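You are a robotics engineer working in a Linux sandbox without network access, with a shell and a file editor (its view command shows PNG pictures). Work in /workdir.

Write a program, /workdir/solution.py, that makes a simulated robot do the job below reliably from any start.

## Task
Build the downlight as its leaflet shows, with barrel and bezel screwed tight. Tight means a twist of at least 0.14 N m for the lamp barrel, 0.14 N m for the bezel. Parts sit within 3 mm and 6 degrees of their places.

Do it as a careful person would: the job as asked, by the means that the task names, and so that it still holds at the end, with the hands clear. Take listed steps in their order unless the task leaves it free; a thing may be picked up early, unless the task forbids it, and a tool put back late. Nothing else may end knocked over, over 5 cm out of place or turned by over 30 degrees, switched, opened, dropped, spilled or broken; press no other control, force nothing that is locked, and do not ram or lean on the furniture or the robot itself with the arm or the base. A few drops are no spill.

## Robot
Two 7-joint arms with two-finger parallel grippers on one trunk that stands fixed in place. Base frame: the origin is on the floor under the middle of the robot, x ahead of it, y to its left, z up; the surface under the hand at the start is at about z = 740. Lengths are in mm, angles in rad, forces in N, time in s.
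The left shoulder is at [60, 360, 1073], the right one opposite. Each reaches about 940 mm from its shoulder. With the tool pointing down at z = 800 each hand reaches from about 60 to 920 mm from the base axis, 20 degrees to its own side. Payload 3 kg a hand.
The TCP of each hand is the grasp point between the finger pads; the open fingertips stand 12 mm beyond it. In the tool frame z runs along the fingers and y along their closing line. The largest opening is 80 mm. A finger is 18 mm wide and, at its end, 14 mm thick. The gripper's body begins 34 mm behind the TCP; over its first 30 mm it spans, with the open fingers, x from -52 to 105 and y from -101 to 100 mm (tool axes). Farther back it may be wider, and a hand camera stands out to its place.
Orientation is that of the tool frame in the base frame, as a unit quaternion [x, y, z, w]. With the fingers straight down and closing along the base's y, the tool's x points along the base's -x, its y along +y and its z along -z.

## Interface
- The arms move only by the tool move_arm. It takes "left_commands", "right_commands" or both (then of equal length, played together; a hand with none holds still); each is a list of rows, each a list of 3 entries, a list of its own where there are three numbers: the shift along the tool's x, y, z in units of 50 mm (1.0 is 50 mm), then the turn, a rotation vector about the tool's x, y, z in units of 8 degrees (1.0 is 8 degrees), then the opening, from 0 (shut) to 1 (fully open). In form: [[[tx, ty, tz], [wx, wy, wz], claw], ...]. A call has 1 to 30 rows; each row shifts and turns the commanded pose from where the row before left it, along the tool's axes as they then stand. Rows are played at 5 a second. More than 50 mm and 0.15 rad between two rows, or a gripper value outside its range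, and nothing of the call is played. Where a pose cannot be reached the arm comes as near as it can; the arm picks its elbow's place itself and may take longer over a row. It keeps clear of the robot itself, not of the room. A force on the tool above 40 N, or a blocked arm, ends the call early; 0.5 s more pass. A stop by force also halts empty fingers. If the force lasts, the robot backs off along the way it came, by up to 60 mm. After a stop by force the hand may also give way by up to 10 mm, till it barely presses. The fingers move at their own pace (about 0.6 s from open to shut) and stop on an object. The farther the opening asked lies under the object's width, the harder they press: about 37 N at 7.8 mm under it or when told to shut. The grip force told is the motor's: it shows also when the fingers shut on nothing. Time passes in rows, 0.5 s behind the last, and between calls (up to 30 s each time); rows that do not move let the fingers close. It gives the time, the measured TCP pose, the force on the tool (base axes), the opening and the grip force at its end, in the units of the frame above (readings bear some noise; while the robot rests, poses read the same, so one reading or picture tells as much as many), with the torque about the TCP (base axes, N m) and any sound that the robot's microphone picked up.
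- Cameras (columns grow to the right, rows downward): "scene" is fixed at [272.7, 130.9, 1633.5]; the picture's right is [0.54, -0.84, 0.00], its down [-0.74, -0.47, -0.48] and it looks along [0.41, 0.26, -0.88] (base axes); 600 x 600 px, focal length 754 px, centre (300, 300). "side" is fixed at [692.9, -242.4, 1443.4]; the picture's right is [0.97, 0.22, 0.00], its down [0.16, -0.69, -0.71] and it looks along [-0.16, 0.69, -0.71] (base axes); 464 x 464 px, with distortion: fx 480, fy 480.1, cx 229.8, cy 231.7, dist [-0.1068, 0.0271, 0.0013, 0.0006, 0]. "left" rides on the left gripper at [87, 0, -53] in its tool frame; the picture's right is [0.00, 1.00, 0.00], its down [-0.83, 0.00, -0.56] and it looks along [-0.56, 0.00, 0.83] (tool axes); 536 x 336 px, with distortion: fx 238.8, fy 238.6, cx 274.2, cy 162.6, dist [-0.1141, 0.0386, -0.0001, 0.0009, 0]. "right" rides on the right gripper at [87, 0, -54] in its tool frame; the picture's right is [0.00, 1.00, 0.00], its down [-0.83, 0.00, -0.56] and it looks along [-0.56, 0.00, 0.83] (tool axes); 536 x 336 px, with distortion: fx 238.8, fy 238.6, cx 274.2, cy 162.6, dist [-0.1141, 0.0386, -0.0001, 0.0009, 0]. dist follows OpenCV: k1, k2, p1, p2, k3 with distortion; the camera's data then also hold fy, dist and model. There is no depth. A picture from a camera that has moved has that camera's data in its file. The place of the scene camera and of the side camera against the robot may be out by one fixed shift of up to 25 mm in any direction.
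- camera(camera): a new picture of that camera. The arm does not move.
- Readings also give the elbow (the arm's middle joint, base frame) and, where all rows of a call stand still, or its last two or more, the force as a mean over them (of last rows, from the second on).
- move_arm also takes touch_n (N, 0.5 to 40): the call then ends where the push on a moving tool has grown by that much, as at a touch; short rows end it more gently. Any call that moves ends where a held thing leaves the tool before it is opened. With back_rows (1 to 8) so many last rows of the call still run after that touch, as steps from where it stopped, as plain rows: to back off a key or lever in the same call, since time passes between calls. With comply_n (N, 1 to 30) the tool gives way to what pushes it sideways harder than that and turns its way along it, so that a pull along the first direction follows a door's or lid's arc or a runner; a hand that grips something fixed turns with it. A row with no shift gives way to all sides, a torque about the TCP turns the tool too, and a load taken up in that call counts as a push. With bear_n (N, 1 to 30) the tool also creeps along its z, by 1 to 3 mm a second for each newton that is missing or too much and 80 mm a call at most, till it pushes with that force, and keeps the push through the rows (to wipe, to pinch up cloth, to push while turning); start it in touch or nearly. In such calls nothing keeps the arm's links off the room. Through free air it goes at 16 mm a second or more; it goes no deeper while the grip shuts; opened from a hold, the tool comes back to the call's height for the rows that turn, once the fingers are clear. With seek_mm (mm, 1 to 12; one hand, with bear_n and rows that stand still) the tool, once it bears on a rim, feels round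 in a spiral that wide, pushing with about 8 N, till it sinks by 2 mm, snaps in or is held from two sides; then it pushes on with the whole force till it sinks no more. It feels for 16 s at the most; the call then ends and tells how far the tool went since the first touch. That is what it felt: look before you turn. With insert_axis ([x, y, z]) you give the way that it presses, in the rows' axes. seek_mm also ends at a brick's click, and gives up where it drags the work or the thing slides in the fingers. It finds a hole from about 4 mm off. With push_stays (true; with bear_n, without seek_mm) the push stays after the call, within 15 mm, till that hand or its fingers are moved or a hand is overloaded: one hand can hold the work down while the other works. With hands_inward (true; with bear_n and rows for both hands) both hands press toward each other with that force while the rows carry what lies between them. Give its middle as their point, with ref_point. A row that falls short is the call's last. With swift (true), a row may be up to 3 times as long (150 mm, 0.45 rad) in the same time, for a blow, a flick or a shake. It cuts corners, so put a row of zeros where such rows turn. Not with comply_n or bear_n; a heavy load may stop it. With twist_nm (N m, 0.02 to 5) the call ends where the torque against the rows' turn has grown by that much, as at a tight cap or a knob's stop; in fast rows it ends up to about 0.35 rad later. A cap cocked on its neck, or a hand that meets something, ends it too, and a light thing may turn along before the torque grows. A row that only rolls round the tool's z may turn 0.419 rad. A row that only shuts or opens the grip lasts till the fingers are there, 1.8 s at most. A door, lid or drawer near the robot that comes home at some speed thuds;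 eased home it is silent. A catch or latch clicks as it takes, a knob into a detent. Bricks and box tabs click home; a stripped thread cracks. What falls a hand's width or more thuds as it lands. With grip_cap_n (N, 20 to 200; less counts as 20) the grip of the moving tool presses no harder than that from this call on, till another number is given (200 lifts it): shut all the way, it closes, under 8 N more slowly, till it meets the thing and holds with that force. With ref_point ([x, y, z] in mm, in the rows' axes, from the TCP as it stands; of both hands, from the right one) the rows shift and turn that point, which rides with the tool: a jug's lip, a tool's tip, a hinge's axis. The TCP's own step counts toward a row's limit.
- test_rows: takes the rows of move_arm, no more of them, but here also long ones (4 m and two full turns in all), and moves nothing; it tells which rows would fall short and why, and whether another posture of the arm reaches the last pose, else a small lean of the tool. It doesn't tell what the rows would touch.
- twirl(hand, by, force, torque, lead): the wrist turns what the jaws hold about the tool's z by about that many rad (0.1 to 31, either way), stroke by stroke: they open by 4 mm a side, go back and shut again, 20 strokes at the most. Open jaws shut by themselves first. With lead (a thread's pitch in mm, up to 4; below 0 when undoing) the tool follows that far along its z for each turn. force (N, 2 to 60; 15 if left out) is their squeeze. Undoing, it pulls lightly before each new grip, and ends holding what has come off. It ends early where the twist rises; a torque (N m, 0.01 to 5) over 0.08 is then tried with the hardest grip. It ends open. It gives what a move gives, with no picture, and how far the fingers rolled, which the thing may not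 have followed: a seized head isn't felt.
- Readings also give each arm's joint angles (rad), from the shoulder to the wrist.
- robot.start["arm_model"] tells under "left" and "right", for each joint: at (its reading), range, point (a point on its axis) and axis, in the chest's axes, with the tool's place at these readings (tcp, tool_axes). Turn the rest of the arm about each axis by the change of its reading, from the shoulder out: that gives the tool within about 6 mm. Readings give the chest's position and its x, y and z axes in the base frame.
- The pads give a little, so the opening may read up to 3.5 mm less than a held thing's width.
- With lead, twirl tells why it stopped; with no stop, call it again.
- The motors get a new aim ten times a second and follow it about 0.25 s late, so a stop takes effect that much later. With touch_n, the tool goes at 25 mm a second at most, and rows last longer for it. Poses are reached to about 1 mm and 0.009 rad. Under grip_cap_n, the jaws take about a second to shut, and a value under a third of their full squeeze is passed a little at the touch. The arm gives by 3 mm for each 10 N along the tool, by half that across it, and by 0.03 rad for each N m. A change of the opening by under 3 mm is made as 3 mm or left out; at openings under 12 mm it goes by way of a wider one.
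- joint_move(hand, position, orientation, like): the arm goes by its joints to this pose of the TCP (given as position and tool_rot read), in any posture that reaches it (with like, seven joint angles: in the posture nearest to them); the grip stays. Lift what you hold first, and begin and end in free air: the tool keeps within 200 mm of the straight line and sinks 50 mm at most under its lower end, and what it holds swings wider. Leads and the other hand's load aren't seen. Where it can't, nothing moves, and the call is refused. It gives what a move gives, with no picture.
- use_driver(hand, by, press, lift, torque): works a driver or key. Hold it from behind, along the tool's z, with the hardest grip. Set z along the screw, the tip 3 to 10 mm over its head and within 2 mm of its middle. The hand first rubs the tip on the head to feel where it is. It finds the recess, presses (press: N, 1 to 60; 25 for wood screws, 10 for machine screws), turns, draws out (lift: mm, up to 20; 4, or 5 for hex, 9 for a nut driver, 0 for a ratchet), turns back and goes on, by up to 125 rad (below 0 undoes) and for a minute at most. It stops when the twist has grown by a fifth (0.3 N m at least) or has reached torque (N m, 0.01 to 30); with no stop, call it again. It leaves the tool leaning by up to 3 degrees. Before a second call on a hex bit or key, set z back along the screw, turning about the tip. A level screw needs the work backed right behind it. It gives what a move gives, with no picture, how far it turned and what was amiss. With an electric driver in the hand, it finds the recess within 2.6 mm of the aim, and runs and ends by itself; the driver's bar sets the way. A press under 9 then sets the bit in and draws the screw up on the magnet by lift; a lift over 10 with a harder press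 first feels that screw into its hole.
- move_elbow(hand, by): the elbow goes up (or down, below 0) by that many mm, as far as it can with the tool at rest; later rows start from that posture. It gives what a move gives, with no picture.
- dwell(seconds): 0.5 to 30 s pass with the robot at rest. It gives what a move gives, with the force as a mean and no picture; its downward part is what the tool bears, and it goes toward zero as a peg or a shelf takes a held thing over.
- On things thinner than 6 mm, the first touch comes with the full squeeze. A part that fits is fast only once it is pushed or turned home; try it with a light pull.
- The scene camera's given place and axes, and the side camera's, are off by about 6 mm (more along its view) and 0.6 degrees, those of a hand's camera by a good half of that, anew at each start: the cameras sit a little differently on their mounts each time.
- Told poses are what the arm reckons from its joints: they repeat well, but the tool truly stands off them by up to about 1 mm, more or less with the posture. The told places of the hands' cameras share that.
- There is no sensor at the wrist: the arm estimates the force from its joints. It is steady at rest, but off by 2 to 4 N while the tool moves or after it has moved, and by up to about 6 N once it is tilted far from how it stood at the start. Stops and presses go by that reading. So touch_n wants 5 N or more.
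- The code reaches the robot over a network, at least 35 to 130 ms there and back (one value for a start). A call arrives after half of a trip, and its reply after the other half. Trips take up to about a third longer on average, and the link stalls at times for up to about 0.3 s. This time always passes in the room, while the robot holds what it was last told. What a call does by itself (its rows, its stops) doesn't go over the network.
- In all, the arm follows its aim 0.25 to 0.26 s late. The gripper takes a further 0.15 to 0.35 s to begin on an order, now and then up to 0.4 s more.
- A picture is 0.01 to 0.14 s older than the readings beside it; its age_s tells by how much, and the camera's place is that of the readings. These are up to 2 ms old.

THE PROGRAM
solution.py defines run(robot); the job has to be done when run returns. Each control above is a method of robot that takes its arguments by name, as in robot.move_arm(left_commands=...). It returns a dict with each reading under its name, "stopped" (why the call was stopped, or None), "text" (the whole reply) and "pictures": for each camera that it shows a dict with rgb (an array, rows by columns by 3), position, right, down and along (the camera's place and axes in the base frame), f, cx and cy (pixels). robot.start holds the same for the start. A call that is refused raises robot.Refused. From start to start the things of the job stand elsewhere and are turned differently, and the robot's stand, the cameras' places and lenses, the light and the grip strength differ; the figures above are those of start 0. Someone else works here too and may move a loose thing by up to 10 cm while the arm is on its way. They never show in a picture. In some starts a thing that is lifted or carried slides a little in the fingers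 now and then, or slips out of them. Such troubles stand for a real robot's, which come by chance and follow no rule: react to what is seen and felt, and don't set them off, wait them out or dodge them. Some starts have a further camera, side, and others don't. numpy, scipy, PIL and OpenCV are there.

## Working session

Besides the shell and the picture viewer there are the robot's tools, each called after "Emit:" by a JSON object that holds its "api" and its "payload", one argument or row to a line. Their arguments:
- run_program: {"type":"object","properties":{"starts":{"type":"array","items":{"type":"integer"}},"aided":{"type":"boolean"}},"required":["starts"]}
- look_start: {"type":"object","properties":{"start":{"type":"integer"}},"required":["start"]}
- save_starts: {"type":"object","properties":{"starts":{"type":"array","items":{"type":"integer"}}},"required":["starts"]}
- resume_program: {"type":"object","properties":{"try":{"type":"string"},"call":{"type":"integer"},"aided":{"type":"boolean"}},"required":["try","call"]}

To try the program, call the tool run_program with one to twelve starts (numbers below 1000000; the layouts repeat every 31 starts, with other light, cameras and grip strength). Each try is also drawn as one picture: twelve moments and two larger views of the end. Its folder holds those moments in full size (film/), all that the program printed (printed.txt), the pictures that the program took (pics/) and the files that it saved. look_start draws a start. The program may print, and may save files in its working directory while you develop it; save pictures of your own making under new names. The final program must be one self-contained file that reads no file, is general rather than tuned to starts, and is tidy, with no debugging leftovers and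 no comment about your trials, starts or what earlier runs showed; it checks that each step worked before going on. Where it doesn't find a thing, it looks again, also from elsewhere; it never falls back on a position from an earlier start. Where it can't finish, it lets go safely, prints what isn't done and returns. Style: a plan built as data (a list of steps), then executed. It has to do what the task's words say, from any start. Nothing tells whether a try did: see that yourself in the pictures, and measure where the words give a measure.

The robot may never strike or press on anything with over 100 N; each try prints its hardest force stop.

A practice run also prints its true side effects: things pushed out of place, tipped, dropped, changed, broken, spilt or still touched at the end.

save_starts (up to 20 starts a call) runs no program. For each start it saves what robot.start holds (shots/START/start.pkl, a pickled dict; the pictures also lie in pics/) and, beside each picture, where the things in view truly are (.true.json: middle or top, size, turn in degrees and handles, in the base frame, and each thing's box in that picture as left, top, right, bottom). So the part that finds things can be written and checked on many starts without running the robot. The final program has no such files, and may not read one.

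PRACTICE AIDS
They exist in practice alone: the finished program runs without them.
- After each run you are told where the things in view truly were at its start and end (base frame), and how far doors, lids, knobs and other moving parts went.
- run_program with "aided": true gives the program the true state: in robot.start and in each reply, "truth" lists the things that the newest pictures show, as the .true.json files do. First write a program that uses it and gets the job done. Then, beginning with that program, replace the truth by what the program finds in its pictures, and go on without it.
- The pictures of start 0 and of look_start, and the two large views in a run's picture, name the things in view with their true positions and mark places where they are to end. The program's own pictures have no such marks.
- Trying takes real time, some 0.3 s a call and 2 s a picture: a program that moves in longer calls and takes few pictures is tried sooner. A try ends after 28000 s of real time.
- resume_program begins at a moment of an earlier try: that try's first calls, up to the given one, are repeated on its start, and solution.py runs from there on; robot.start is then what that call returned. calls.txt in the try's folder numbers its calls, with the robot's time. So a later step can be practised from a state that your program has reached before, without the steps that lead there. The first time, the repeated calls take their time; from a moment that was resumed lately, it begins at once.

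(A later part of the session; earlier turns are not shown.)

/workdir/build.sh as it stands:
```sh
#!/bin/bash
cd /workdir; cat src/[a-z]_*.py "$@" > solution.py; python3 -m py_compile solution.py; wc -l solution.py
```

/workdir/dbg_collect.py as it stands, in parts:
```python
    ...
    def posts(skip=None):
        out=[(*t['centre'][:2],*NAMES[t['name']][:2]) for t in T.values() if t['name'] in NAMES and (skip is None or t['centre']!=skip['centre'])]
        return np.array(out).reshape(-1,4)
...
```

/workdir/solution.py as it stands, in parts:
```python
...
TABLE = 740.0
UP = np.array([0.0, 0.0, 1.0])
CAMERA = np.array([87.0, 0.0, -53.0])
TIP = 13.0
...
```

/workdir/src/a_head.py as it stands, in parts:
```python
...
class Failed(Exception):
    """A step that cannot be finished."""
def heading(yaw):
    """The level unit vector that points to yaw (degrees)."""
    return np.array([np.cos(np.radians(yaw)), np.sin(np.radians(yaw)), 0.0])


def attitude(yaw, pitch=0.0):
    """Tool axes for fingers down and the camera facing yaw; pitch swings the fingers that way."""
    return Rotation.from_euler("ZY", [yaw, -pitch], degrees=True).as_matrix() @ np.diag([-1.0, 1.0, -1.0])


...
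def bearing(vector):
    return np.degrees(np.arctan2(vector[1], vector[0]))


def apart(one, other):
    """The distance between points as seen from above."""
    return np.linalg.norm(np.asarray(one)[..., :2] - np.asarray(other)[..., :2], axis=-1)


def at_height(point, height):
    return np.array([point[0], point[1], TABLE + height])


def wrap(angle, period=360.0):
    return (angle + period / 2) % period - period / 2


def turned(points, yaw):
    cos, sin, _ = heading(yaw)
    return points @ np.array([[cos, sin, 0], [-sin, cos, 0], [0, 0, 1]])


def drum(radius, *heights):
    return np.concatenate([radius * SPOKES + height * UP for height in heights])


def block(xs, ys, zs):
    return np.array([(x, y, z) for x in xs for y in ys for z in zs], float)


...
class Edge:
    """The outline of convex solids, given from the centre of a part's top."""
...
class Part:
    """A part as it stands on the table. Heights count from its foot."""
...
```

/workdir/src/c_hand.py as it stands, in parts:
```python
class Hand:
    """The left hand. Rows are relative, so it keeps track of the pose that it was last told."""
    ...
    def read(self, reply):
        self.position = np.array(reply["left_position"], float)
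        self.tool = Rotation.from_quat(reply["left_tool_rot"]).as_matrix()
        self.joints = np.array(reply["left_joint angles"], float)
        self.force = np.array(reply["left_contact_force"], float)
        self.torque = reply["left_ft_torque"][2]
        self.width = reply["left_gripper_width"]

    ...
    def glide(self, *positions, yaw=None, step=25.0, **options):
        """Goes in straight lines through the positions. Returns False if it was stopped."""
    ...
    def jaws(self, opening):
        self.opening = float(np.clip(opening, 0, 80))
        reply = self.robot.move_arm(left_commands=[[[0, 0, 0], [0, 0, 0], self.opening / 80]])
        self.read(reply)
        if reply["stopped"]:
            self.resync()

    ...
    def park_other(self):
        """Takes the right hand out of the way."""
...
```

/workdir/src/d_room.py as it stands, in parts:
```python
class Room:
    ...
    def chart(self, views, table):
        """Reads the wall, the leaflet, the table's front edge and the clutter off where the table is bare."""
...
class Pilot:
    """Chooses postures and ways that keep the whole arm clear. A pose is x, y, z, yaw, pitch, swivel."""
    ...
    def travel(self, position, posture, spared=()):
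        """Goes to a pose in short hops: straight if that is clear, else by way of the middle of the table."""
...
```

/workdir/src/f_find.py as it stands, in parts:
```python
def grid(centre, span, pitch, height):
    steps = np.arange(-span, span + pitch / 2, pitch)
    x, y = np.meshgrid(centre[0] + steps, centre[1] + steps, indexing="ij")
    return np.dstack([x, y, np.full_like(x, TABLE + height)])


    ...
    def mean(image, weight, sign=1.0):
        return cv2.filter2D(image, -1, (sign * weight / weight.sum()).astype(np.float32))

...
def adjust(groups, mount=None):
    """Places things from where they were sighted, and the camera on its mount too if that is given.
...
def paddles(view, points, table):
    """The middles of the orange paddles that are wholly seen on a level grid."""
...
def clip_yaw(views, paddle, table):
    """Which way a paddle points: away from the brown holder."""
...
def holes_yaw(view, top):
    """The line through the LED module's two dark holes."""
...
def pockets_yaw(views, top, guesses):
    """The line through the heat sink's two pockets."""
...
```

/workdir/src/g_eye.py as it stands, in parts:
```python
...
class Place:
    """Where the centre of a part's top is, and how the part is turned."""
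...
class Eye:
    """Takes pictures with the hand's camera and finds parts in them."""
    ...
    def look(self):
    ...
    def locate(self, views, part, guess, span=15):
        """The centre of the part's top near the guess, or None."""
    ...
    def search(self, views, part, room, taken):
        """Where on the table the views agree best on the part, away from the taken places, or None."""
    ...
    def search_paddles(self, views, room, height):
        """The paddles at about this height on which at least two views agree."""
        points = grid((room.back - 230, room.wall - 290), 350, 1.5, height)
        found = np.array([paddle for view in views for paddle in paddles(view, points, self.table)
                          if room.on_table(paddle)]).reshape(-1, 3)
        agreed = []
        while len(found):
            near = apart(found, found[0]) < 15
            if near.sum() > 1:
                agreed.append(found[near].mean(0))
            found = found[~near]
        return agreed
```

```bash
cd /workdir && python3 - <<'E'
s=open('src/g_eye.py').read()
s=s.replace('''"""The paddles at about this height on which at least two views agree."""''','''"""The paddles on the table, taking them to be at this height."""''')
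s=s.replace('''            near = apart(found, found[0]) < 15
            if near.sum() > 1:
                agreed.append(found[near].mean(0))
''','''            near = apart(found, found[0]) < 25
            agreed.append(found[near].mean(0))
''')
open('src/g_eye.py','w').write(s)
E
cat > src/h_job.py <<'E'
# ---------------------------------------------------------------- the job

@dataclass(frozen=True)
class Fit:
    """How a part is held and how it goes on. Heights are those of its foot above the table."""
    part: Part
    grip: float           # the TCP above the foot
    width: float          # between the pads
    rim: float            # where it would be caught if it were off its place
    seat: float           # where it comes to rest
    crown: Part = None    # what the top of the lamp then looks like
    key: float = 0        # the turn after which it fits again, 0 for any


def crown(name, top, edge, *rims):
    return Part(name, 32, top, edge, rims)


SINK_FIT = Fit(SINK, 30, 49, 1, 0, SINK, 180)
CLIP_FITS = [Fit(clip, 24, 14.2, 18.5, 9, SINK, 360) for clip in CLIPS]
LED_FIT = Fit(LED, 13.5, 32.9, 46, 40, crown("lamp with LED", 47.5, LED.edge, 17, 6.5), 180)
BARREL_FIT = Fit(BARREL, 24, 47.7, 40, 36.5, crown("lamp with barrel", 70.5, BARREL.edge, 20.5, 22.5))
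REFLECTOR_FIT = Fit(REFLECTOR, 26, 38.9, 66, 53.3, crown("lamp with reflector", 70, Edge((drum(19.5, 0),)), 20, 22.5))
LENS_FIT = Fit(LENS, 16, 38.5, 70, 67.5, crown("lamp with lens", 79, LENS.edge, 20))
BEZEL_FIT = Fit(BEZEL, 23, 59.2, 65.5, 64.2, crown("lamp with bezel", 85.2, Edge((drum(29.8, 0),)), 17, 30))
PITCHES = (0, -10, 10, -20, 20, -30, 30)
# Where to try next when a part is caught: mm forward, mm sideways.
FEEL = [(0, 0), (1.2, 0), (-1.2, 0), (0, 1.2), (0, -1.2), (2.4, 0), (-2.4, 0), (1.2, 1.2), (-1.2, -1.2), (1.2, -1.2), (-1.2, 1.2)]


class Lost(Exception):
    """A thing is not where it was thought to be."""


def dip(pitch):
    """How much lower the fingers' lowest corner is when they are pitched."""
    return max(0.0, 12 * np.cos(np.radians(pitch)) + 9 * abs(np.sin(np.radians(pitch))) - 12)


class Builder:
    def __init__(self, robot):
        self.hand = Hand(robot)
        self.pilot, self.eye = Pilot(self.hand), Eye(self.hand)
        self.room = self.pilot.room
        self.loose = dict.fromkeys((*ROUND, *CLIPS))   # the place of each part that is not on the lamp yet
        self.lamp = None
        self.crown = SINK
        self.filled = []   # the sides of the heat sink that have their clip

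    # ------------------------------------------------------------ looking

    def prepare(self):
        self.hand.park_other()
        self.pilot.travel([602, 300, 1047], [0, -34, -0.5])
        views = [self.eye.look()]
        self.pilot.travel([680, 300, 1047], [0, -12, -0.5])
        views.append(self.eye.look())
        self.room.chart(views, self.eye.table)
        views += self.overview()
        self.room.chart(views, self.eye.table)
        groups = self.survey(views)
        self.room.chart(views, self.eye.table)
        print("room", self.room.wall, self.room.back, self.room.front)  #DBG
        close = []
        for yaw in (-100, 0, 100):
            def station(yaw, pitch):
                return [self.lamp.top + 130 * UP - 40 * heading(yaw) - attitude(yaw, pitch) @ CAMERA]
            for posture in self.pilot.postures(station, yaw + YAWS[9:16], [-20, -5], 80, near=yaw)[:1]:
                self.pilot.travel(*station(*posture[:2]), posture)
                close.append(self.eye.look())
        sightings = self.eye.sightings(close, SINK, self.lamp.top, 15)
        self.lamp.top = adjust([(self.lamp.top, 3 * sightings), *groups], self.eye.mount)[0]
        self.lamp.yaw = pockets_yaw(close, self.lamp.top, range(0, 180, 4))
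        for part, (top, sightings) in zip(ROUND, groups):
            if part in self.loose:
                self.loose[part].top = at_height(adjust([(top, sightings)])[0], part.top)
        print("mount", self.eye.mount, self.lamp)  #DBG
        self.mark()

    def overview(self):
        views = []
        self.hand.jaws(80)
        for back, wall, yaw in ((120, 170, -60), (120, 400, 60), (310, 400, 60), (310, 170, -60)):
            def station(yaw, pitch):
                return [[self.room.back - back, self.room.wall - wall, TABLE + 300] - attitude(yaw, pitch) @ CAMERA]
            for posture in self.pilot.postures(station, [yaw, yaw / 2, 0], [-25], 80, near=yaw)[:1]:
                self.pilot.travel(*station(*posture[:2]), posture)
                views.append(self.eye.look())
        return views

    def survey(self, views):
        """Finds all loose parts and the lamp. Returns the sightings of the round ones."""
        eye, room = self.eye, self.room
        tops = {}
        if self.crown is not SINK:
            tops[self.crown] = self.lamp.top
        for part in ROUND:
            if part in self.loose or part is self.crown:
                tops[part] = eye.search(views, part, room, list(tops.values()))
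                if tops[part] is None:
                    raise Failed(f"the {part.name} is not to be seen")
        groups = [(top, eye.sightings(views, part, top, 15)) for part, top in tops.items()]
        for part, top in zip(tops, adjust(groups, eye.mount if self.lamp is None else None)):
            if part is self.crown:
                self.lamp = Place(at_height(top, part.top), self.lamp.yaw if self.lamp else 0)
                self.loose.pop(part, None)
            else:
                self.loose[part] = Place(at_height(top, part.top))
        clips = [clip for clip in CLIPS if clip in self.loose]
        found = [paddle for paddle in eye.search_paddles(views, room, 20)
                 if all(apart(paddle, self.pocket(side)) > 25 for side in self.filled)] if clips else []
        if len(found) < len(clips):
            raise Failed("a clip is not to be seen")
        for clip, paddle in zip(clips, found):
            place = self.loose[clip] = Place(paddle, clip_yaw(views, paddle, eye.table))
            room.posts["holder"] = np.array([(*(paddle - k * heading(place.yaw))[:2], 26, 16) for k in range(5, 90, 21)])
        self.mark()
        print("survey", {part.name: (place.top, place.yaw) for part, place in self.loose.items()}, self.lamp)  #DBG
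        return groups

    def pocket(self, side):
        """Where the paddle of the clip on this side of the heat sink belongs."""
        return at_height(self.lamp.top + PADDLE_REACH * heading(self.lamp.yaw + side), PADDLE_HEIGHT)

    def mark(self):
        """Tells the room where the parts are."""
        for part in (*ROUND, *CLIPS):
            self.room.posts.pop(part, None)
        for part, place in self.loose.items():
            self.room.posts[part] = np.array([(*place.top[:2], part.radius, max(part.top, 23 * (part in CLIPS)))])
        arms = [(*(self.lamp.top + k * heading(self.lamp.yaw + side))[:2], 14, 33) for side in self.filled for k in (36, 55)]
        self.room.posts["lamp"] = np.array([(*self.lamp.top[:2], 32, max(46, self.crown.top)), *arms])

    def lamp_stations(self, yaw, pitch=0):
        clear = 0 if self.hand.load is None else 15
        return [self.lamp.top + (100 + clear) * UP + 45 * heading(yaw), self.lamp.top + (75 + clear) * UP]

    def find_lamp(self, yaw):
        """Measures where the lamp stands and how it is turned."""
        posture = self.pilot.postures(self.lamp_stations, yaw + YAWS[6:19], [0], self.hand.opening, near=yaw)[0]
        views = []
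        for station in self.lamp_stations(posture[0]):
            self.pilot.travel(station, posture)
            views.append(self.eye.look())
        top = self.eye.locate(views, self.crown, self.lamp.top)
        if top is None:
            raise Lost("the lamp")
        print("   lamp", top, top - self.lamp.top)  #DBG
        self.lamp.top = at_height(top, self.crown.top)
        if self.crown is SINK:
            self.lamp.yaw = pockets_yaw(views, top, self.lamp.yaw + np.arange(-12, 13, 4))
        self.mark()
        return views

    def paddle(self, views, side):
        return self.eye.locate(views, CLIPS[0], self.pocket(side), 12)

    # ------------------------------------------------------------ picking up and putting on

    def goal(self, fit, side):
        return self.pocket(side) if fit.part in CLIPS else self.lamp.top

    def placings(self, fit, pitch, twist, near):
        """The side of the lamp and the posture for putting on a part that is turned by twist against the hand."""
        sides = [side for side in (0, 180) if side not in self.filled] if fit.part in CLIPS else [0]
        for side in sides:
            yaws = [yaw for yaw in wrap(self.lamp.yaw + side - twist, fit.key) + fit.key * np.arange(-1, 2)
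                    if abs(yaw) < 200] if fit.key else YAWS
            def stations(yaw, pitch):
                return [at_height(self.goal(fit, side), fit.seat + fit.grip + rise) for rise in (0, 90)]
            for posture in self.pilot.postures(stations, yaws, [pitch], fit.width + 10, ("lamp", fit.part), near)[:1]:
                return side, posture

    def take(self, fit):
        """Picks a loose part up. Returns its turn against the hand and its foot's place from the TCP."""
        hand, part, place = self.hand, fit.part, self.loose[fit.part]
        opening, spared = min(80, fit.width + 18), (part, "holder") if part in CLIPS else (part,)

        def stations(yaw, pitch):
            return [place.top + (rise + 1.7 * max(pitch, 0)) * UP for rise in (105, 45)] + [at_height(place.top, fit.grip + dip(pitch))]

        yaws = wrap(place.yaw, 180) + np.array([-180, 0, 180]) if part in CLIPS else YAWS
        for posture in self.pilot.postures(stations, yaws, PITCHES, opening, spared):
            if part not in CLIPS or self.placings(fit, posture[1], place.yaw - posture[0], 0):
                break
        else:
            raise Failed(f"the {part.name} is out of reach")
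        print("take", part.name, posture)  #DBG
        hand.jaws(opening)
        self.pilot.travel(stations(*posture[:2])[0], posture)
        far = self.eye.look()
        top = self.eye.locate([far], part, place.top)
        if top is None:
            raise Lost(part.name)
        place.top = at_height(top, part.top)
        hand.glide(stations(*posture[:2])[1])
        near = self.eye.look()
        top = self.eye.locate([near], part, place.top, 5)
        if top is None:
            hand.glide(stations(*posture[:2])[0])
            raise Lost(part.name)
        print("   near-far", top - place.top)  #DBG
        place.top = at_height(top, part.top)
        if part is LED:
            place.yaw = holes_yaw(near, top)
        if part in CLIPS:
            place.yaw = clip_yaw([far, near], top, self.eye.table)
        yaw = hand.yaw + (wrap(place.yaw - hand.yaw, 180) if part in CLIPS else 0)
        hand.glide(hand.aim * [0, 0, 1] + place.top * [1, 1, 0], yaw=yaw)
        if hand.glide(stations(*posture[:2])[2] - (hand.position - hand.aim), touch_n=10):
            hand.jaws(0)
        print("   grip", hand.position - at_height(place.top, 0), hand.width)  #DBG
        if abs(hand.width - fit.width) > 2.5:
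            hand.jaws(opening)
            hand.glide(stations(*posture[:2])[0])
            raise Lost(part.name)
        offset = turned(at_height(place.top, 0) - hand.position, -hand.yaw) * [1, 0, 1]
        solid = turned(block((-34, 14), (-11, 11), (3, 26)), place.yaw) if part in CLIPS else drum(part.radius + 2, -2, part.top + 2)
        hand.load = (at_height(place.top, 0) + solid - hand.position) @ hand.tool
        self.eye.look()  #DBG
        hand.glide(hand.aim + 20 * UP, step=10)
        hand.glide(hand.aim + 100 * UP)
        return place.yaw - hand.yaw, offset

    def lower(self, target, depth):
        """Steps down through target till the hand is held up. Returns how far under target it got."""
        hand = self.hand
        hand.glide(target + 3 * UP, touch_n=8)
        lag = hand.position - hand.aim
        for down in np.arange(-1.5, depth + 3, 1.2):
            hand.glide(target - down * UP - lag)
            print("      ", round(down, 1), hand.position - target, hand.force)  #DBG
            if hand.position[2] - target[2] + down > 1.1:
                break
        reached = target[2] - hand.position[2]
        hand.glide(hand.position - lag + 0.3 * UP)
        return reached

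    def put_on(self, fit):
        hand = self.hand
        for _ in range(4):
            try:
                twist, offset = self.take(fit)
                break
            except Lost:
                self.survey(self.overview())
        pitch = hand.pitch
        side, posture = self.placings(fit, pitch, twist, hand.yaw)
        self.find_lamp(posture[0])
        side, posture = self.placings(fit, pitch, twist, posture[0])
        print("put", fit.part.name, side, posture, offset, self.lamp)  #DBG
        target = at_height(self.goal(fit, side), fit.rim) - turned(offset, posture[0])
        self.pilot.travel(target + 25 * UP, posture, ("lamp", fit.part))
        self.eye.look()  #DBG
        depth = fit.rim - fit.seat
        for forward, sideways in FEEL:
            reached = self.lower(target + turned(np.array([forward, sideways, 0]), hand.yaw), depth)
            print("   feel", forward, sideways, round(reached, 1), "of", depth)  #DBG
            if reached > depth - min(1.5, depth / 2):
                break
            hand.glide(hand.aim * [1, 1, 0] + (target[2] + 3) * UP)
        else:
            raise Failed(f"the {fit.part.name} does not go on")
        hand.jaws(fit.width + 12)
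        hand.load = None
        hand.glide(hand.aim + 60 * UP)
        del self.loose[fit.part]
        self.crown = fit.crown
        self.lamp.top = at_height(self.lamp.top, fit.crown.top)
        if fit.part in CLIPS:
            self.filled.append(side)
        views = self.find_lamp(hand.yaw)
        for side in self.filled:  #DBG
            found = self.paddle(views, side)  #DBG
            print("   paddle", side, None if found is None else turned(found - self.pocket(side), -self.lamp.yaw - side))  #DBG

    def screw(self, radius, seat):
        hand, lamp = self.hand, self.lamp
        opening = 2 * radius - 14
        hand.jaws(opening)

        def stations(yaw, pitch):
            return [lamp.top + rise * UP for rise in (TIP, 60)]

        postures = self.pilot.postures(stations, [60], [0], opening, ("lamp",))
        posture = postures[0]
        for stroke in range(12):
            self.pilot.travel(lamp.top + 60 * UP, posture, ("lamp",))
            view = self.eye.look()
            top = self.eye.locate([view], self.crown, lamp.top)
            if top is not None:
                lamp.top = at_height(top, self.crown.top)
            ends = paddles(view, grid(lamp.top, 85, 0.5, PADDLE_HEIGHT), self.eye.table)
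            turn = np.mean([wrap(bearing(end - lamp.top) - lamp.yaw, 180) for end in ends]) if ends else 0
            lamp.yaw += turn
            print("stroke", stroke, lamp.top, len(ends), round(turn, 1))  #DBG
            hand.glide(lamp.top + (TIP + 4) * UP)
            lag, rest = hand.position - hand.aim, hand.force.copy()
            hand.glide(lamp.top + (TIP - 3) * UP - lag, step=3)
            touch = hand.position[2]
            print("    touch", hand.position - lamp.top - TIP * UP, hand.force - rest)  #DBG
            self.crown = replace(self.crown, top=touch - TIP - TABLE + 0.3)
            lamp.top = at_height(lamp.top, self.crown.top)
            hand.glide(lamp.top + (TIP - (5 if self.crown.top > seat + 0.9 else 11)) * UP - lag, step=2)
            print("    press", hand.position - lamp.top - TIP * UP, hand.force - rest)  #DBG
            torques = []
            for _ in range(6):
                hand.glide(hand.aim, yaw=hand.yaw - 20)
                torques.append(hand.torque)
            print("    rolled", hand.position - lamp.top - TIP * UP, hand.force - rest, np.array(torques))  #DBG
            hand.glide(hand.position - lag + 0.5 * UP, step=3)
            hand.glide(hand.aim + 40 * UP)
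            if abs(turn) > 40:
                break
        self.mark()


PLAN = [
    ("look the table over", Builder.prepare),
    ("put the first clip in", Builder.put_on, CLIP_FITS[0]),
    ("put the second clip in", Builder.put_on, CLIP_FITS[1]),
    ("set the LED module on its pins", Builder.put_on, LED_FIT),
    ("set the barrel on", Builder.put_on, BARREL_FIT),
    ("screw the barrel tight", Builder.screw, 21.4, 66),
    ("put the reflector in", Builder.put_on, REFLECTOR_FIT),
    ("lay the lens on", Builder.put_on, LENS_FIT),
    ("set the bezel on", Builder.put_on, BEZEL_FIT),
    ("screw the bezel tight", Builder.screw, 25, 81.3),
]


def run(robot):
    builder = Builder(robot)
    for number, (words, action, *arguments) in enumerate(PLAN):
        print("==", words)  #DBG
        try:
            action(builder, *arguments)
        except (Failed, Lost, robot.Refused) as trouble:
            print(f"Stopped: {trouble}. Not done: {', '.join(step[0] for step in PLAN[number:])}.")
            return
E
cat > dbg.py <<'E'


import pickle, time, builtins, traceback
_f=open("out.txt","w"); _log=[]; _n=[0]
np.set_printoptions(suppress=True,precision=2,linewidth=220,legacy='1.25')
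def print(*a):
    builtins.print(*a,file=_f,flush=True)
    if str(a[0]).startswith('Stopped'): builtins.print(*a)
class _Spy:
    def __init__(s,r): s._r=r; s.start=r.start; s.Refused=r.Refused; s.last={}
    def __getattr__(s,name):
        def call(**k):
            r=getattr(s._r,name)(**k); _n[0]+=1
            if r.get('stopped'): print('      STOP',name,r['stopped'],r['text'][:160].replace('\n',' '))
            if 'left_position' in r: s.last=r
            if name=='camera':
                p=dict(r['pictures'][k['camera']]); p['rgb']=cv2.imencode('.png',p['rgb'])[1]
                _log.append(dict(call=_n[0],pic=p,truth=r.get('truth'),pos=s.last.get('left_position'),rot=s.last.get('left_tool_rot'),opening=s.last.get('left_gripper_width')))
                print('     pic',len(_log)-1,'call',_n[0],*[(t['name'].split()[-1],*t['centre'],t['yaw'],t['tilt']) for t in r.get('truth') or [] if t['name']=='heat sink' or (t['centre'][2]>764.5 and 'leaf' not in t['name'])])
            return r
        return call
_run=run
def run(robot):
    try: _run(_Spy(robot))
    except Exception: print('Stopped CRASH',traceback.format_exc())
    pickle.dump(_log,open('log.pkl','wb'))
E
./build.sh dbg.py
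```

```text
995 solution.py
```

Emit:
{"api": "run_program", "payload": {
  "starts": [2],
  "aided": true
}}

```text
start 2: the program ran to its end; ended at 642 s after 615 calls; force stops 0; side effects: dl bezel is still touched; picture: runs/023_start2/film.png
truly, at the start (base frame, mm): heat sink middle [634.0, 307.0, 763.0], turned -150.0 degrees; led module middle [641.0, 227.0, 744.0], turned 75.0 degrees; spring clip middle [778.0, 339.0, 754.0], turned -57.0 degrees; spring clip middle [737.0, 404.0, 754.0], turned 123.0 degrees; reflector middle [607.0, 58.0, 750.0], turned 119.0 degrees; frosted lens middle [735.0, 175.0, 746.0], turned -84.0 degrees; lamp barrel middle [492.0, 272.0, 757.0], turned 101.0 degrees; bezel middle [708.0, 77.0, 750.0], turned 153.0 degrees; red plug middle [540.0, -22.0, 746.0], turned 90.0 degrees; green plug middle [592.0, -22.0, 746.0], turned 90.0 degrees; blue plug middle [488.0, -22.0, 746.0], turned 90.0 degrees; yellow plug middle [644.0, -22.0, 746.0], turned 90.0 degrees
truly, at the end (base frame, mm): heat sink middle [669.0, 305.0, 766.0], turned -6.0 degrees; led module middle [669.0, 304.0, 787.0], turned 174.0 degrees; spring clip middle [715.0, 300.0, 764.0], turned -6.0 degrees; spring clip middle [714.0, 335.0, 744.0], turned 72.0 degrees; reflector middle [669.0, 304.0, 803.0], turned 119.0 degrees; frosted lens middle [670.0, 304.0, 816.0], turned -88.0 degrees; lamp barrel middle [669.0, 305.0, 792.0], turned -116.0 degrees; bezel middle [670.0, 304.0, 818.0], turned 153.0 degrees; clip holder middle [758.0, 372.0, 748.0], turned -57.0 degrees; downlight leaflet middle [960.0, 279.0, 873.0], turned -89.0 degrees; yellow plug middle [644.0, -22.0, 746.0], turned 90.0 degrees; green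 plug middle [592.0, -22.0, 746.0], turned 90.0 degrees; red plug middle [540.0, -22.0, 746.0], turned 90.0 degrees; blue plug middle [488.0, -22.0, 746.0], turned 90.0 degrees
Stopped: the bezel does not go on. Not done: set the bezel on, screw the bezel tight.
```

```bash
cd /workdir && grep -v '^     sight\|search' runs/023_start2/out.txt | cut -c1-200 | head -230
```

```text
== look the table over
     pic 0 call 7 ('sink', 634.0, 307.0, 763.0, -150.0, 0)
     pic 1 call 9 ('sink', 634.0, 307.0, 763.0, -150.0, 0)
     pic 2 call 13 ('sink', 634.0, 307.0, 763.0, -150.0, 0)
     pic 3 call 19 ('sink', 634.0, 307.0, 763.0, -150.0, 0)
     pic 4 call 22 ('sink', 634.0, 307.0, 763.0, -150.0, 0)
     pic 5 call 26 ('sink', 634.0, 307.0, 763.0, -150.0, 0)
survey {'LED module': (array([641.82, 225.62, 747.5 ]), 0.0), 'lens': (array([736.52, 172.83, 752.  ]), 0.0), 'bezel': (array([708.27,  75.14, 761.  ]), 0.0), 'barrel': (array([492.81, 270.67, 774.  ]
room 544.0 867.4793543543544 428.0
     pic 6 call 28 ('sink', 634.0, 307.0, 763.0, -150.0, 0)
     pic 7 call 31 ('sink', 634.0, 307.0, 763.0, -150.0, 0)
     pic 8 call 34 ('sink', 634.0, 307.0, 763.0, -150.0, 0)
mount [-2.98 -1.47 -7.57  0.27 -0.28  0.14] Place(top=array([635.55, 305.43, 779.48]), yaw=30.78722917664029)
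== put the first clip in
take first clip [-58.    0.   -0.5]
     pic 9 call 39 ('sink', 634.0, 307.0, 763.0, -150.0, 0)
     pic 10 call 41 ('sink', 634.0, 307.0, 763.0, -150.0, 0)
   near-far [0.27 0.12 0.  ]
   grip [ 0.53 -0.21 23.6 ] 14.4
     pic 11 call 45 ('sink', 634.0, 307.0, 763.0, -150.0, 0)
     pic 12 call 50 ('sink', 634.0, 307.0, 763.0, -150.0, 0) ('clip', 592.0, 280.0, 885.0, 31.0, 0)
     pic 13 call 52 ('sink', 634.0, 307.0, 763.0, -150.0, 0) ('clip', 630.0, 302.0, 860.0, 31.0, 0)
   lamp [635.99 305.75 780.35] [0.44 0.32 0.87]
put first clip 0 [-150.52    0.     -0.5 ] [ -0.46  -0.   -23.6 ] Place(top=array([635.99, 305.75, 780.  ]), yaw=29.48326338306386)
     pic 14 call 54 ('sink', 634.0, 307.0, 763.0, -150.0, 0) ('clip', 679.0, 330.0, 797.0, 30.0, 0)
       -1.5 [-0.01 -0.09  1.6 ] [0.5 0.5 0.3]
       -0.3 [-0.11  0.11  0.7 ] [0.8 0.  0.6]
       0.9 [-0.11  0.11  0.6 ] [ 0.3 -0.1  2.3]
   feel 0 0 -0.6 of 9.5
       -1.5 [-0.07  0.1   1.4 ] [ 0.4 -0.4  0.8]
       -0.3 [0.03 0.1  0.4 ] [ 0.7 -0.2  1.5]
       0.9 [0.03 0.1  0.3 ] [ 0.3 -0.2  3.6]
   feel 1.2 0 -0.3 of 9.5
       -1.5 [ 0.84 -0.08  1.7 ] [ 0.  -0.7  0.4]
       -0.3 [ 0.74 -0.08  0.5 ] [ 0.3 -0.8 -0.3]
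       0.9 [ 0.74 -0.18 -0.5 ] [ 0.9 -0.8  0.2]
       2.1 [ 0.64 -0.18 -1.4 ] [ 0.5 -0.4  0.1]
       3.3 [ 0.84 -0.08 -2.6 ] [ 0.6 -0.6  0. ]
       4.5 [ 0.94 -0.08 -3.8 ] [ 1.1 -0.6 -0.3]
       5.7 [ 0.74 -0.18 -5.3 ] [ 1.7 -0.8 -0.5]
       6.9 [ 0.84 -0.08 -6.5 ] [ 1.3 -0.3 -0.4]
       8.1 [ 0.94 -0.08 -7.2 ] [ 0.9  0.4 -0.3]
       9.3 [ 0.04  0.22 -8.5 ] [0.6 0.6 0.3]
       10.5 [  0.04  -0.08 -10.2 ] [ 0.6 -0.2  0. ]
       11.7 [  0.04  -0.08 -11.1 ] [ 0.7 -0.2  0.4]
   feel -1.2 0 11.1 of 9.5
     pic 15 call 84 ('sink', 634.0, 306.0, 763.0, -150.0, 0)
     pic 16 call 86 ('sink', 634.0, 306.0, 763.0, -150.0, 0)
   lamp [635.27 305.49 780.39] [-0.72 -0.27  0.39]
   paddle 0 None
== put the second clip in
take second clip [-57.    0.   -0.5]
     pic 17 call 90 ('sink', 634.0, 306.0, 763.0, -150.0, 0)
     pic 18 call 92 ('sink', 634.0, 306.0, 763.0, -150.0, 0)
   near-far [-0.05 -0.06  0.  ]
   grip [ 0.34 -0.19 24.5 ] 14.4
     pic 19 call 96 ('sink', 634.0, 306.0, 763.0, -150.0, 0)
     pic 20 call 101 ('sink', 634.0, 306.0, 763.0, -150.0, 0) ('clip', 605.0, 289.0, 885.0, -150.0, 1)
     pic 21 call 103 ('sink', 634.0, 306.0, 763.0, -150.0, 0) ('clip', 645.0, 311.0, 860.0, -150.0, 1)
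   lamp [634.99 305.37 780.  ] [-0.28 -0.12  0.  ]
put second clip 180 [-150.     0.    -0.5] [ -0.34  -0.   -24.5 ] Place(top=array([634.99, 305.37, 780.  ]), yaw=30.002527804507483)
     pic 22 call 105 ('sink', 634.0, 306.0, 763.0, -150.0, 0) ('clip', 596.0, 283.0, 798.0, -150.0, 1)
       -1.5 [ 0.58 -0.1   1.1 ] [ 0.  -0.7 -0.2]
       -0.3 [ 0.48 -0.3   0.3 ] [ 0.1 -0.4  0.3]
       0.9 [ 0.78 -0.4   0.1 ] [ 0.  -0.2  2.7]
       2.1 [ 0.98 -0.5   0.  ] [-0.3 -0.1  4.9]
   feel 0 0 0.0 of 9.5
       -1.5 [ 0.72 -0.5   1.7 ] [-0.1 -0.4 -0.1]
       -0.3 [ 0.52 -0.6   0.6 ] [ 0.7 -0.8 -0.6]
       0.9 [ 0.52 -0.6   0.1 ] [ 0.2 -0.3  2.6]
       2.1 [ 0.52 -0.6  -0.1 ] [ 1.7 -0.3  4. ]
   feel 1.2 0 0.1 of 9.5
       -1.5 [0.54 0.   1.5 ] [-0.2  0.  -1.2]
       -0.3 [ 0.54 -0.3   0.3 ] [ 0.1 -0.4 -0.9]
       0.9 [ 0.64 -0.3  -0.1 ] [-0.1 -0.7  0.9]
       2.1 [ 0.54 -0.4  -0.3 ] [-1.6 -0.4  4.3]
   feel -1.2 0 0.3 of 9.5
       -1.5 [0.28 0.44 1.9 ] [ 0.1 -0.2 -1. ]
       -0.3 [0.18 0.24 0.4 ] [ 0.4  0.1 -0.8]
       0.9 [ 0.18  0.14 -0.2 ] [-0.2  0.   0.8]
       2.1 [ 0.38  0.04 -0.3 ] [-1.  -0.1  3.9]
   feel 0 1.2 0.3 of 9.5
       -1.5 [0.08 0.46 1.9 ] [1.  0.6 0.7]
       -0.3 [-0.12  0.66  0.9 ] [ 0.   0.6 -0.1]
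       0.9 [ 0.08  0.06 -0.9 ] [ 0.2 -0.2 -0.7]
       2.1 [ 0.18 -0.14 -2.  ] [ 0.4 -0.5 -0.4]
       3.3 [-0.02 -0.04 -3.1 ] [1.1 0.1 0. ]
       4.5 [ 0.08 -0.04 -3.9 ] [0.8 0.5 0.4]
       5.7 [-0.02 -0.14 -5.4 ] [0.9 0.6 0.8]
       6.9 [ 0.08 -0.24 -6.6 ] [1.4 0.2 0.6]
       8.1 [ 0.38  0.06 -7.5 ] [0.3 0.2 0.8]
       9.3 [ 0.28 -0.04 -8.7 ] [0.2 0.4 0.6]
       10.5 [  0.28  -0.14 -10.2 ] [0.9 0.  1. ]
       11.7 [  0.48  -0.24 -10.3 ] [0.9 0.1 2.9]
   feel 0 -1.2 10.3 of 9.5
     pic 23 call 151 ('sink', 636.0, 307.0, 763.0, -150.0, 0)
     pic 24 call 153 ('sink', 636.0, 307.0, 763.0, -150.0, 0)
   lamp [637.14 306.75 780.55] [2.15 1.38 0.55]
   paddle 0 None
   paddle 180 [-0.48 -4.95 -0.2 ]
== set the LED module on its pins
take LED module [-60.  -10.   -0.5]
     pic 25 call 157 ('sink', 636.0, 307.0, 763.0, -150.0, 0)
     pic 26 call 159 ('sink', 636.0, 307.0, 763.0, -150.0, 0)
   near-far [-0.01 -0.29  0.  ]
   grip [-0.56 -0.01 14.6 ] 32.9
     pic 27 call 163 ('sink', 636.0, 307.0, 763.0, -150.0, 0)
     pic 28 call 167 ('sink', 636.0, 307.0, 763.0, -150.0, 0) ('module', 629.0, 262.0, 884.0, 35.0, 10)
     pic 29 call 169 ('sink', 636.0, 307.0, 763.0, -150.0, 0) ('module', 637.0, 307.0, 859.0, 35.0, 10)
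   lamp [636.82 306.55 779.72] [-0.32 -0.2  -0.28]
put LED module 0 [-104.57  -10.     -0.5 ] [  0.27   0.   -14.6 ] Place(top=array([636.82, 306.55, 780.  ]), yaw=29.966344513364575)
     pic 30 call 171 ('sink', 636.0, 307.0, 763.0, -150.0, 0) ('module', 637.0, 308.0, 815.0, 30.0, 0)
       -1.5 [0.11 0.48 1.5 ] [ 0.9  0.2 -1.6]
       -0.3 [ 0.01 -0.02  0.6 ] [0.7 0.2 0. ]
       0.9 [ 0.11 -0.02  0.6 ] [0.3 0.4 1.9]
   feel 0 0 -0.6 of 6
       -1.5 [0.11 0.05 1.7 ] [ 0.6  1.  -0.8]
       -0.3 [ 0.31 -0.15  0.7 ] [ 0.7  0.6 -0.1]
       0.9 [ 0.31 -0.35  0.4 ] [0.2 0.1 1.7]
   feel 1.2 0 -0.4 of 6
       -1.5 [-0.39  0.32  2.1 ] [ 0.8 -0.7 -0.3]
       -0.3 [-0.19  0.12  0.5 ] [ 0.9 -0.5 -0.2]
       0.9 [-0.09  0.22  0.5 ] [ 0.5 -0.2  2. ]
   feel -1.2 0 -0.5 of 6
       -1.5 [ 0.45 -0.31  1.5 ] [ 1.1  0.8 -0.3]
       -0.3 [ 0.55 -0.31  0.7 ] [ 0.6  0.3 -0.5]
       0.9 [ 0.65 -0.21  0.6 ] [0.3 0.4 2.1]
   feel 0 1.2 -0.6 of 6
       -1.5 [-0.53 -0.22  1.9 ] [ 0.8  0.4 -0.1]
       -0.3 [ 0.07 -0.02  0.8 ] [1.5 0.3 0.4]
       0.9 [ 0.07 -0.02  0.8 ] [0.9 0.6 2.5]
   feel 0 -1.2 -0.8 of 6
       -1.5 [ 0.12 -0.29  1.9 ] [ 0.1  1.7 -0.4]
       -0.3 [ 0.12 -0.19  0.8 ] [0.7 1.7 0.7]
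       0.9 [ 0.32 -0.29  0.7 ] [0.7 2.1 3.3]
   feel 2.4 0 -0.7 of 6
       -1.5 [-0.59  0.46  1.9 ] [0.  0.3 0.3]
       -0.3 [-0.49  0.36  0.6 ] [ 0.1  0.  -0.4]
       0.9 [-0.39  0.26  0.5 ] [0.1 0.3 1.8]
   feel -2.4 0 -0.5 of 6
       -1.5 [-0.05  0.05  1.6 ] [ 0.6  0.5 -0.5]
       -0.3 [-0.25  0.15  0.7 ] [ 0.4  0.2 -0.1]
       0.9 [-0.05  0.05  0.6 ] [-0.4  0.4  2.9]
   feel 1.2 1.2 -0.6 of 6
       -1.5 [-0.13  0.42  1.8 ] [ 0.6  0.6 -0.6]
       -0.3 [0.17 0.22 0.8 ] [0.4 0.3 0. ]
       0.9 [0.17 0.22 0.8 ] [0.3 0.6 1.8]
   feel -1.2 -1.2 -0.8 of 6
       -1.5 [-0.32  0.54  2.  ] [ 1.2  1.1 -0.5]
       -0.3 [-0.12  0.54  0.5 ] [ 1.3  0.6 -0.1]
       0.9 [ 0.08  0.14 -0.3 ] [1.9 0.  1. ]
       2.1 [-0.42  0.64 -2.2 ] [0.  0.8 0.4]
       3.3 [-0.32  0.44 -3.  ] [-0.1  0.9 -0.3]
       4.5 [-0.12  0.44 -4.3 ] [-0.1  0.3  0. ]
       5.7 [-0.32  0.54 -5.3 ] [0.3 0.7 0.1]
       6.9 [-0.12  0.54 -5.7 ] [0.3 1.1 1.6]
   feel 1.2 -1.2 5.7 of 6
     pic 31 call 239 ('sink', 635.0, 308.0, 763.0, -150.0, 0) ('module', 635.0, 308.0, 784.0, 30.0, 0)
     pic 32 call 241 ('sink', 635.0, 308.0, 763.0, -150.0, 0) ('module', 635.0, 308.0, 784.0, 30.0, 0)
   lamp [636.19 307.13 788.14] [-0.63  0.58  0.64]
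   paddle 0 [ 9.19  6.56 -0.  ]
   paddle 180 [-0.12  0.14 -0.7 ]
== set the barrel on
take barrel [ 0.   0.  -0.5]
     pic 33 call 245 ('sink', 635.0, 308.0, 763.0, -150.0, 0) ('module', 635.0, 308.0, 784.0, 30.0, 0)
     pic 34 call 247 ('sink', 635.0, 308.0, 763.0, -150.0, 0) ('module', 635.0, 308.0, 784.0, 30.0, 0)
   near-far [0.56 0.22 0.  ]
   grip [ 0.52 -0.39 24.5 ] 47.4
     pic 35 call 251 ('sink', 635.0, 308.0, 763.0, -150.0, 0) ('module', 635.0, 308.0, 784.0, 30.0, 0)
     pic 36 call 256 ('sink', 635.0, 308.0, 763.0, -150.0, 0) ('module', 635.0, 308.0, 784.0, 30.0, 0) ('barrel', 679.0, 308.0, 895.0, 101.0, 0)
     pic 37 call 258 ('sink', 635.0, 308.0, 763.0, -150.0, 0) ('module', 635.0, 308.0, 784.0, 30.0, 0) ('barrel', 634.0, 307.0, 870.0, 101.0, 0)
   lamp [636.31 307.04 788.36] [ 0.12 -0.09  0.86]
put barrel 0 [ 0.   0.  -0.5] [ -0.52   0.   -24.5 ] Place(top=array([636.31, 307.04, 787.5 ]), yaw=29.966344513364575)
     pic 38 call 260 ('sink', 635.0, 308.0, 763.0, -150.0, 0) ('module', 635.0, 308.0, 784.0, 30.0, 0) ('barrel', 635.0, 308.0, 822.0, 101.0, 0)
       -1.5 [-0.14 -0.34  1.2 ] [ 0.4  0.9 -0.2]
       -0.3 [-0.24 -0.44  0.3 ] [ 0.4  0.8 -0.7]
       0.9 [ 0.06 -0.24 -0.7 ] [-0.3  1.1  0.1]
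       2.1 [-0.34 -0.04 -2.4 ] [ 0.   0.6 -0.9]
       3.3 [-0.34 -0.14 -3.3 ] [-0.3  0.3 -0.7]
       4.5 [-0.24 -0.24 -3.4 ] [-0.6 -0.1  2.1]
   feel 0 0 3.4 of 3.5
     pic 39 call 272 ('sink', 635.0, 307.0, 763.0, -150.0, 0) ('module', 635.0, 308.0, 784.0, 30.0, 0) ('barrel', 635.0, 307.0, 794.0, 100.0, 0)
     pic 40 call 274 ('sink', 635.0, 307.0, 763.0, -150.0, 0) ('module', 635.0, 308.0, 784.0, 30.0, 0) ('barrel', 635.0, 307.0, 794.0, 100.0, 0)
   lamp [636.19 305.91 810.16] [-0.12 -1.12 -0.34]
   paddle 0 [-0.61  0.84  0.  ]
   paddle 180 [ 1.03 -0.25  0.  ]
== screw the barrel tight
     pic 41 call 278 ('sink', 635.0, 307.0, 763.0, -150.0, 0) ('module', 635.0, 308.0, 784.0, 30.0, 0) ('barrel', 635.0, 307.0, 794.0, 100.0, 0)
stroke 0 [635.77 306.55 810.5 ] 1 1.3
    touch [-0.27  0.35 -0.3 ] [-1.8 -0.3  7.7]
    press [-0.17  0.35 -0.4 ] [-3.7 -0.4 12.4]
    rolled [ 0.33  0.25 -0.7 ] [-0.8 -1.8 10.3] [-0.12 -0.17 -0.05 -0.08 -0.1  -0.14]
     pic 42 call 293 ('sink', 636.0, 308.0, 763.0, -151.0, 0) ('module', 636.0, 308.0, 784.0, 29.0, 0) ('barrel', 636.0, 308.0, 793.0, -19.0, 0)
stroke 1 [637.1  306.65 810.5 ] 1 -1.5
    touch [ 0.3  -0.55 -0.7 ] [-1.8 -0.4  4.5]
    press [ 0.6  -0.65 -0.4 ] [-5.1 -0.1 10.5]
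    rolled [ 1.2  -0.55 -1.1 ] [-0.4 -0.7  6.8] [-0.11 -0.23 -0.08 -0.02 -0.08 -0.1 ]
     pic 43 call 308 ('sink', 639.0, 307.0, 763.0, -158.0, 0) ('module', 639.0, 307.0, 784.0, 22.0, 0) ('barrel', 639.0, 307.0, 793.0, -139.0, 0)
stroke 2 [640.58 305.8  810.1 ] 1 -6.9
    touch [ 0.12 -0.   -0.8 ] [ 0.9 -0.9  3.3]
    press [ 0.32 -0.1  -0.4 ] [-2.4  0.4  8.3]
    rolled [ 0.52  0.1  -0.7 ] [ 0.6 -0.5  7.5] [-0.22 -0.08 -0.02 -0.06 -0.11 -0.17]
     pic 44 call 323 ('sink', 642.0, 307.0, 763.0, -162.0, 0) ('module', 642.0, 308.0, 784.0, 18.0, 0) ('barrel', 642.0, 307.0, 792.0, 101.0, 0)
stroke 3 [643.18 306.28 809.6 ] 1 -4.1
    touch [ 1.02  0.22 -0.7 ] [-0.1  0.9  2.9]
    press [ 1.02  0.42 -0.4 ] [-1.7  0.9  8.6]
    rolled [ 1.02 -1.68 -0.9 ] [-1.6 -0.7  9.1] [-0.11 -0.15 -0.18 -0.03 -0.05 -0.12]
     pic 45 call 338 ('sink', 643.0, 308.0, 763.0, -165.0, 0) ('module', 643.0, 308.0, 784.0, 15.0, 0) ('barrel', 643.0, 308.0, 792.0, -13.0, 0)
stroke 4 [644.25 306.22 809.2 ] 1 -2.5
    touch [ 0.65 -0.32 -1.1 ] [-1.4  0.2  3.4]
    press [ 0.75 -0.32 -0.4 ] [-4.5  0.7 10.1]
    rolled [ 1.95 -0.22 -0.5 ] [ 0.2 -0.2  8.6] [-0.03 -0.14 -0.05 -0.11  0.02  0.  ]
     pic 46 call 353 ('sink', 648.0, 307.0, 763.0, -172.0, 0) ('module', 648.0, 308.0, 784.0, 8.0, 0) ('barrel', 648.0, 307.0, 791.0, -132.0, 0)
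stroke 5 [648.99 306.23 808.4 ] 1 -7.2
    touch [-0.19 -0.23 -0.7 ] [-2.7 -0.3  7.1]
    press [-0.09 -0.23 -0.3 ] [-4.3 -0.1 11.4]
    rolled [ 0.71  0.27 -0.6 ] [-1.3  2.4  7.5] [ 0.02 -0.05  0.03 -0.02 -0.18 -0.18]
     pic 47 call 368 ('sink', 650.0, 307.0, 763.0, -175.0, 0) ('module', 650.0, 307.0, 784.0, 5.0, 0) ('barrel', 650.0, 307.0, 791.0, 108.0, 0)
stroke 6 [651.41 306.1  808.  ] 1 -2.9
    touch [ 0.29 -0.7  -0.8 ] [-1.3  0.5  4.3]
    press [ 0.29 -0.7  -0.4 ] [-4.1  0.8 10.7]
    rolled [ 0.89 -0.3  -0.6 ] [-0.9  1.7  6.5] [-0.05 -0.1  -0.3  -0.07 -0.03 -0.03]
     pic 48 call 383 ('sink', 654.0, 307.0, 763.0, -180.0, 0) ('module', 654.0, 307.0, 784.0, 0.0, 0) ('barrel', 654.0, 307.0, 790.0, -12.0, 0)
stroke 7 [655.01 306.01 807.5 ] 1 -4.5
    touch [-0.11  0.09 -0.6 ] [-2.5  0.2  6.7]
    press [-0.01  0.09 -0.3 ] [-4.3  0.2 11. ]
    rolled [ 0.39 -0.11 -0.9 ] [-3.  -0.1 12. ] [-0.07 -0.12 -0.12 -0.12 -0.11 -0.04]
     pic 49 call 398 ('sink', 656.0, 307.0, 763.0, 178.0, 0) ('module', 656.0, 307.0, 784.0, -2.0, 0) ('barrel', 656.0, 307.0, 790.0, -132.0, 0)
stroke 8 [656.92 305.73 807.2 ] 1 -3.0
    touch [-0.02 -0.13 -0.8 ] [-1.4  0.1  5.9]
```

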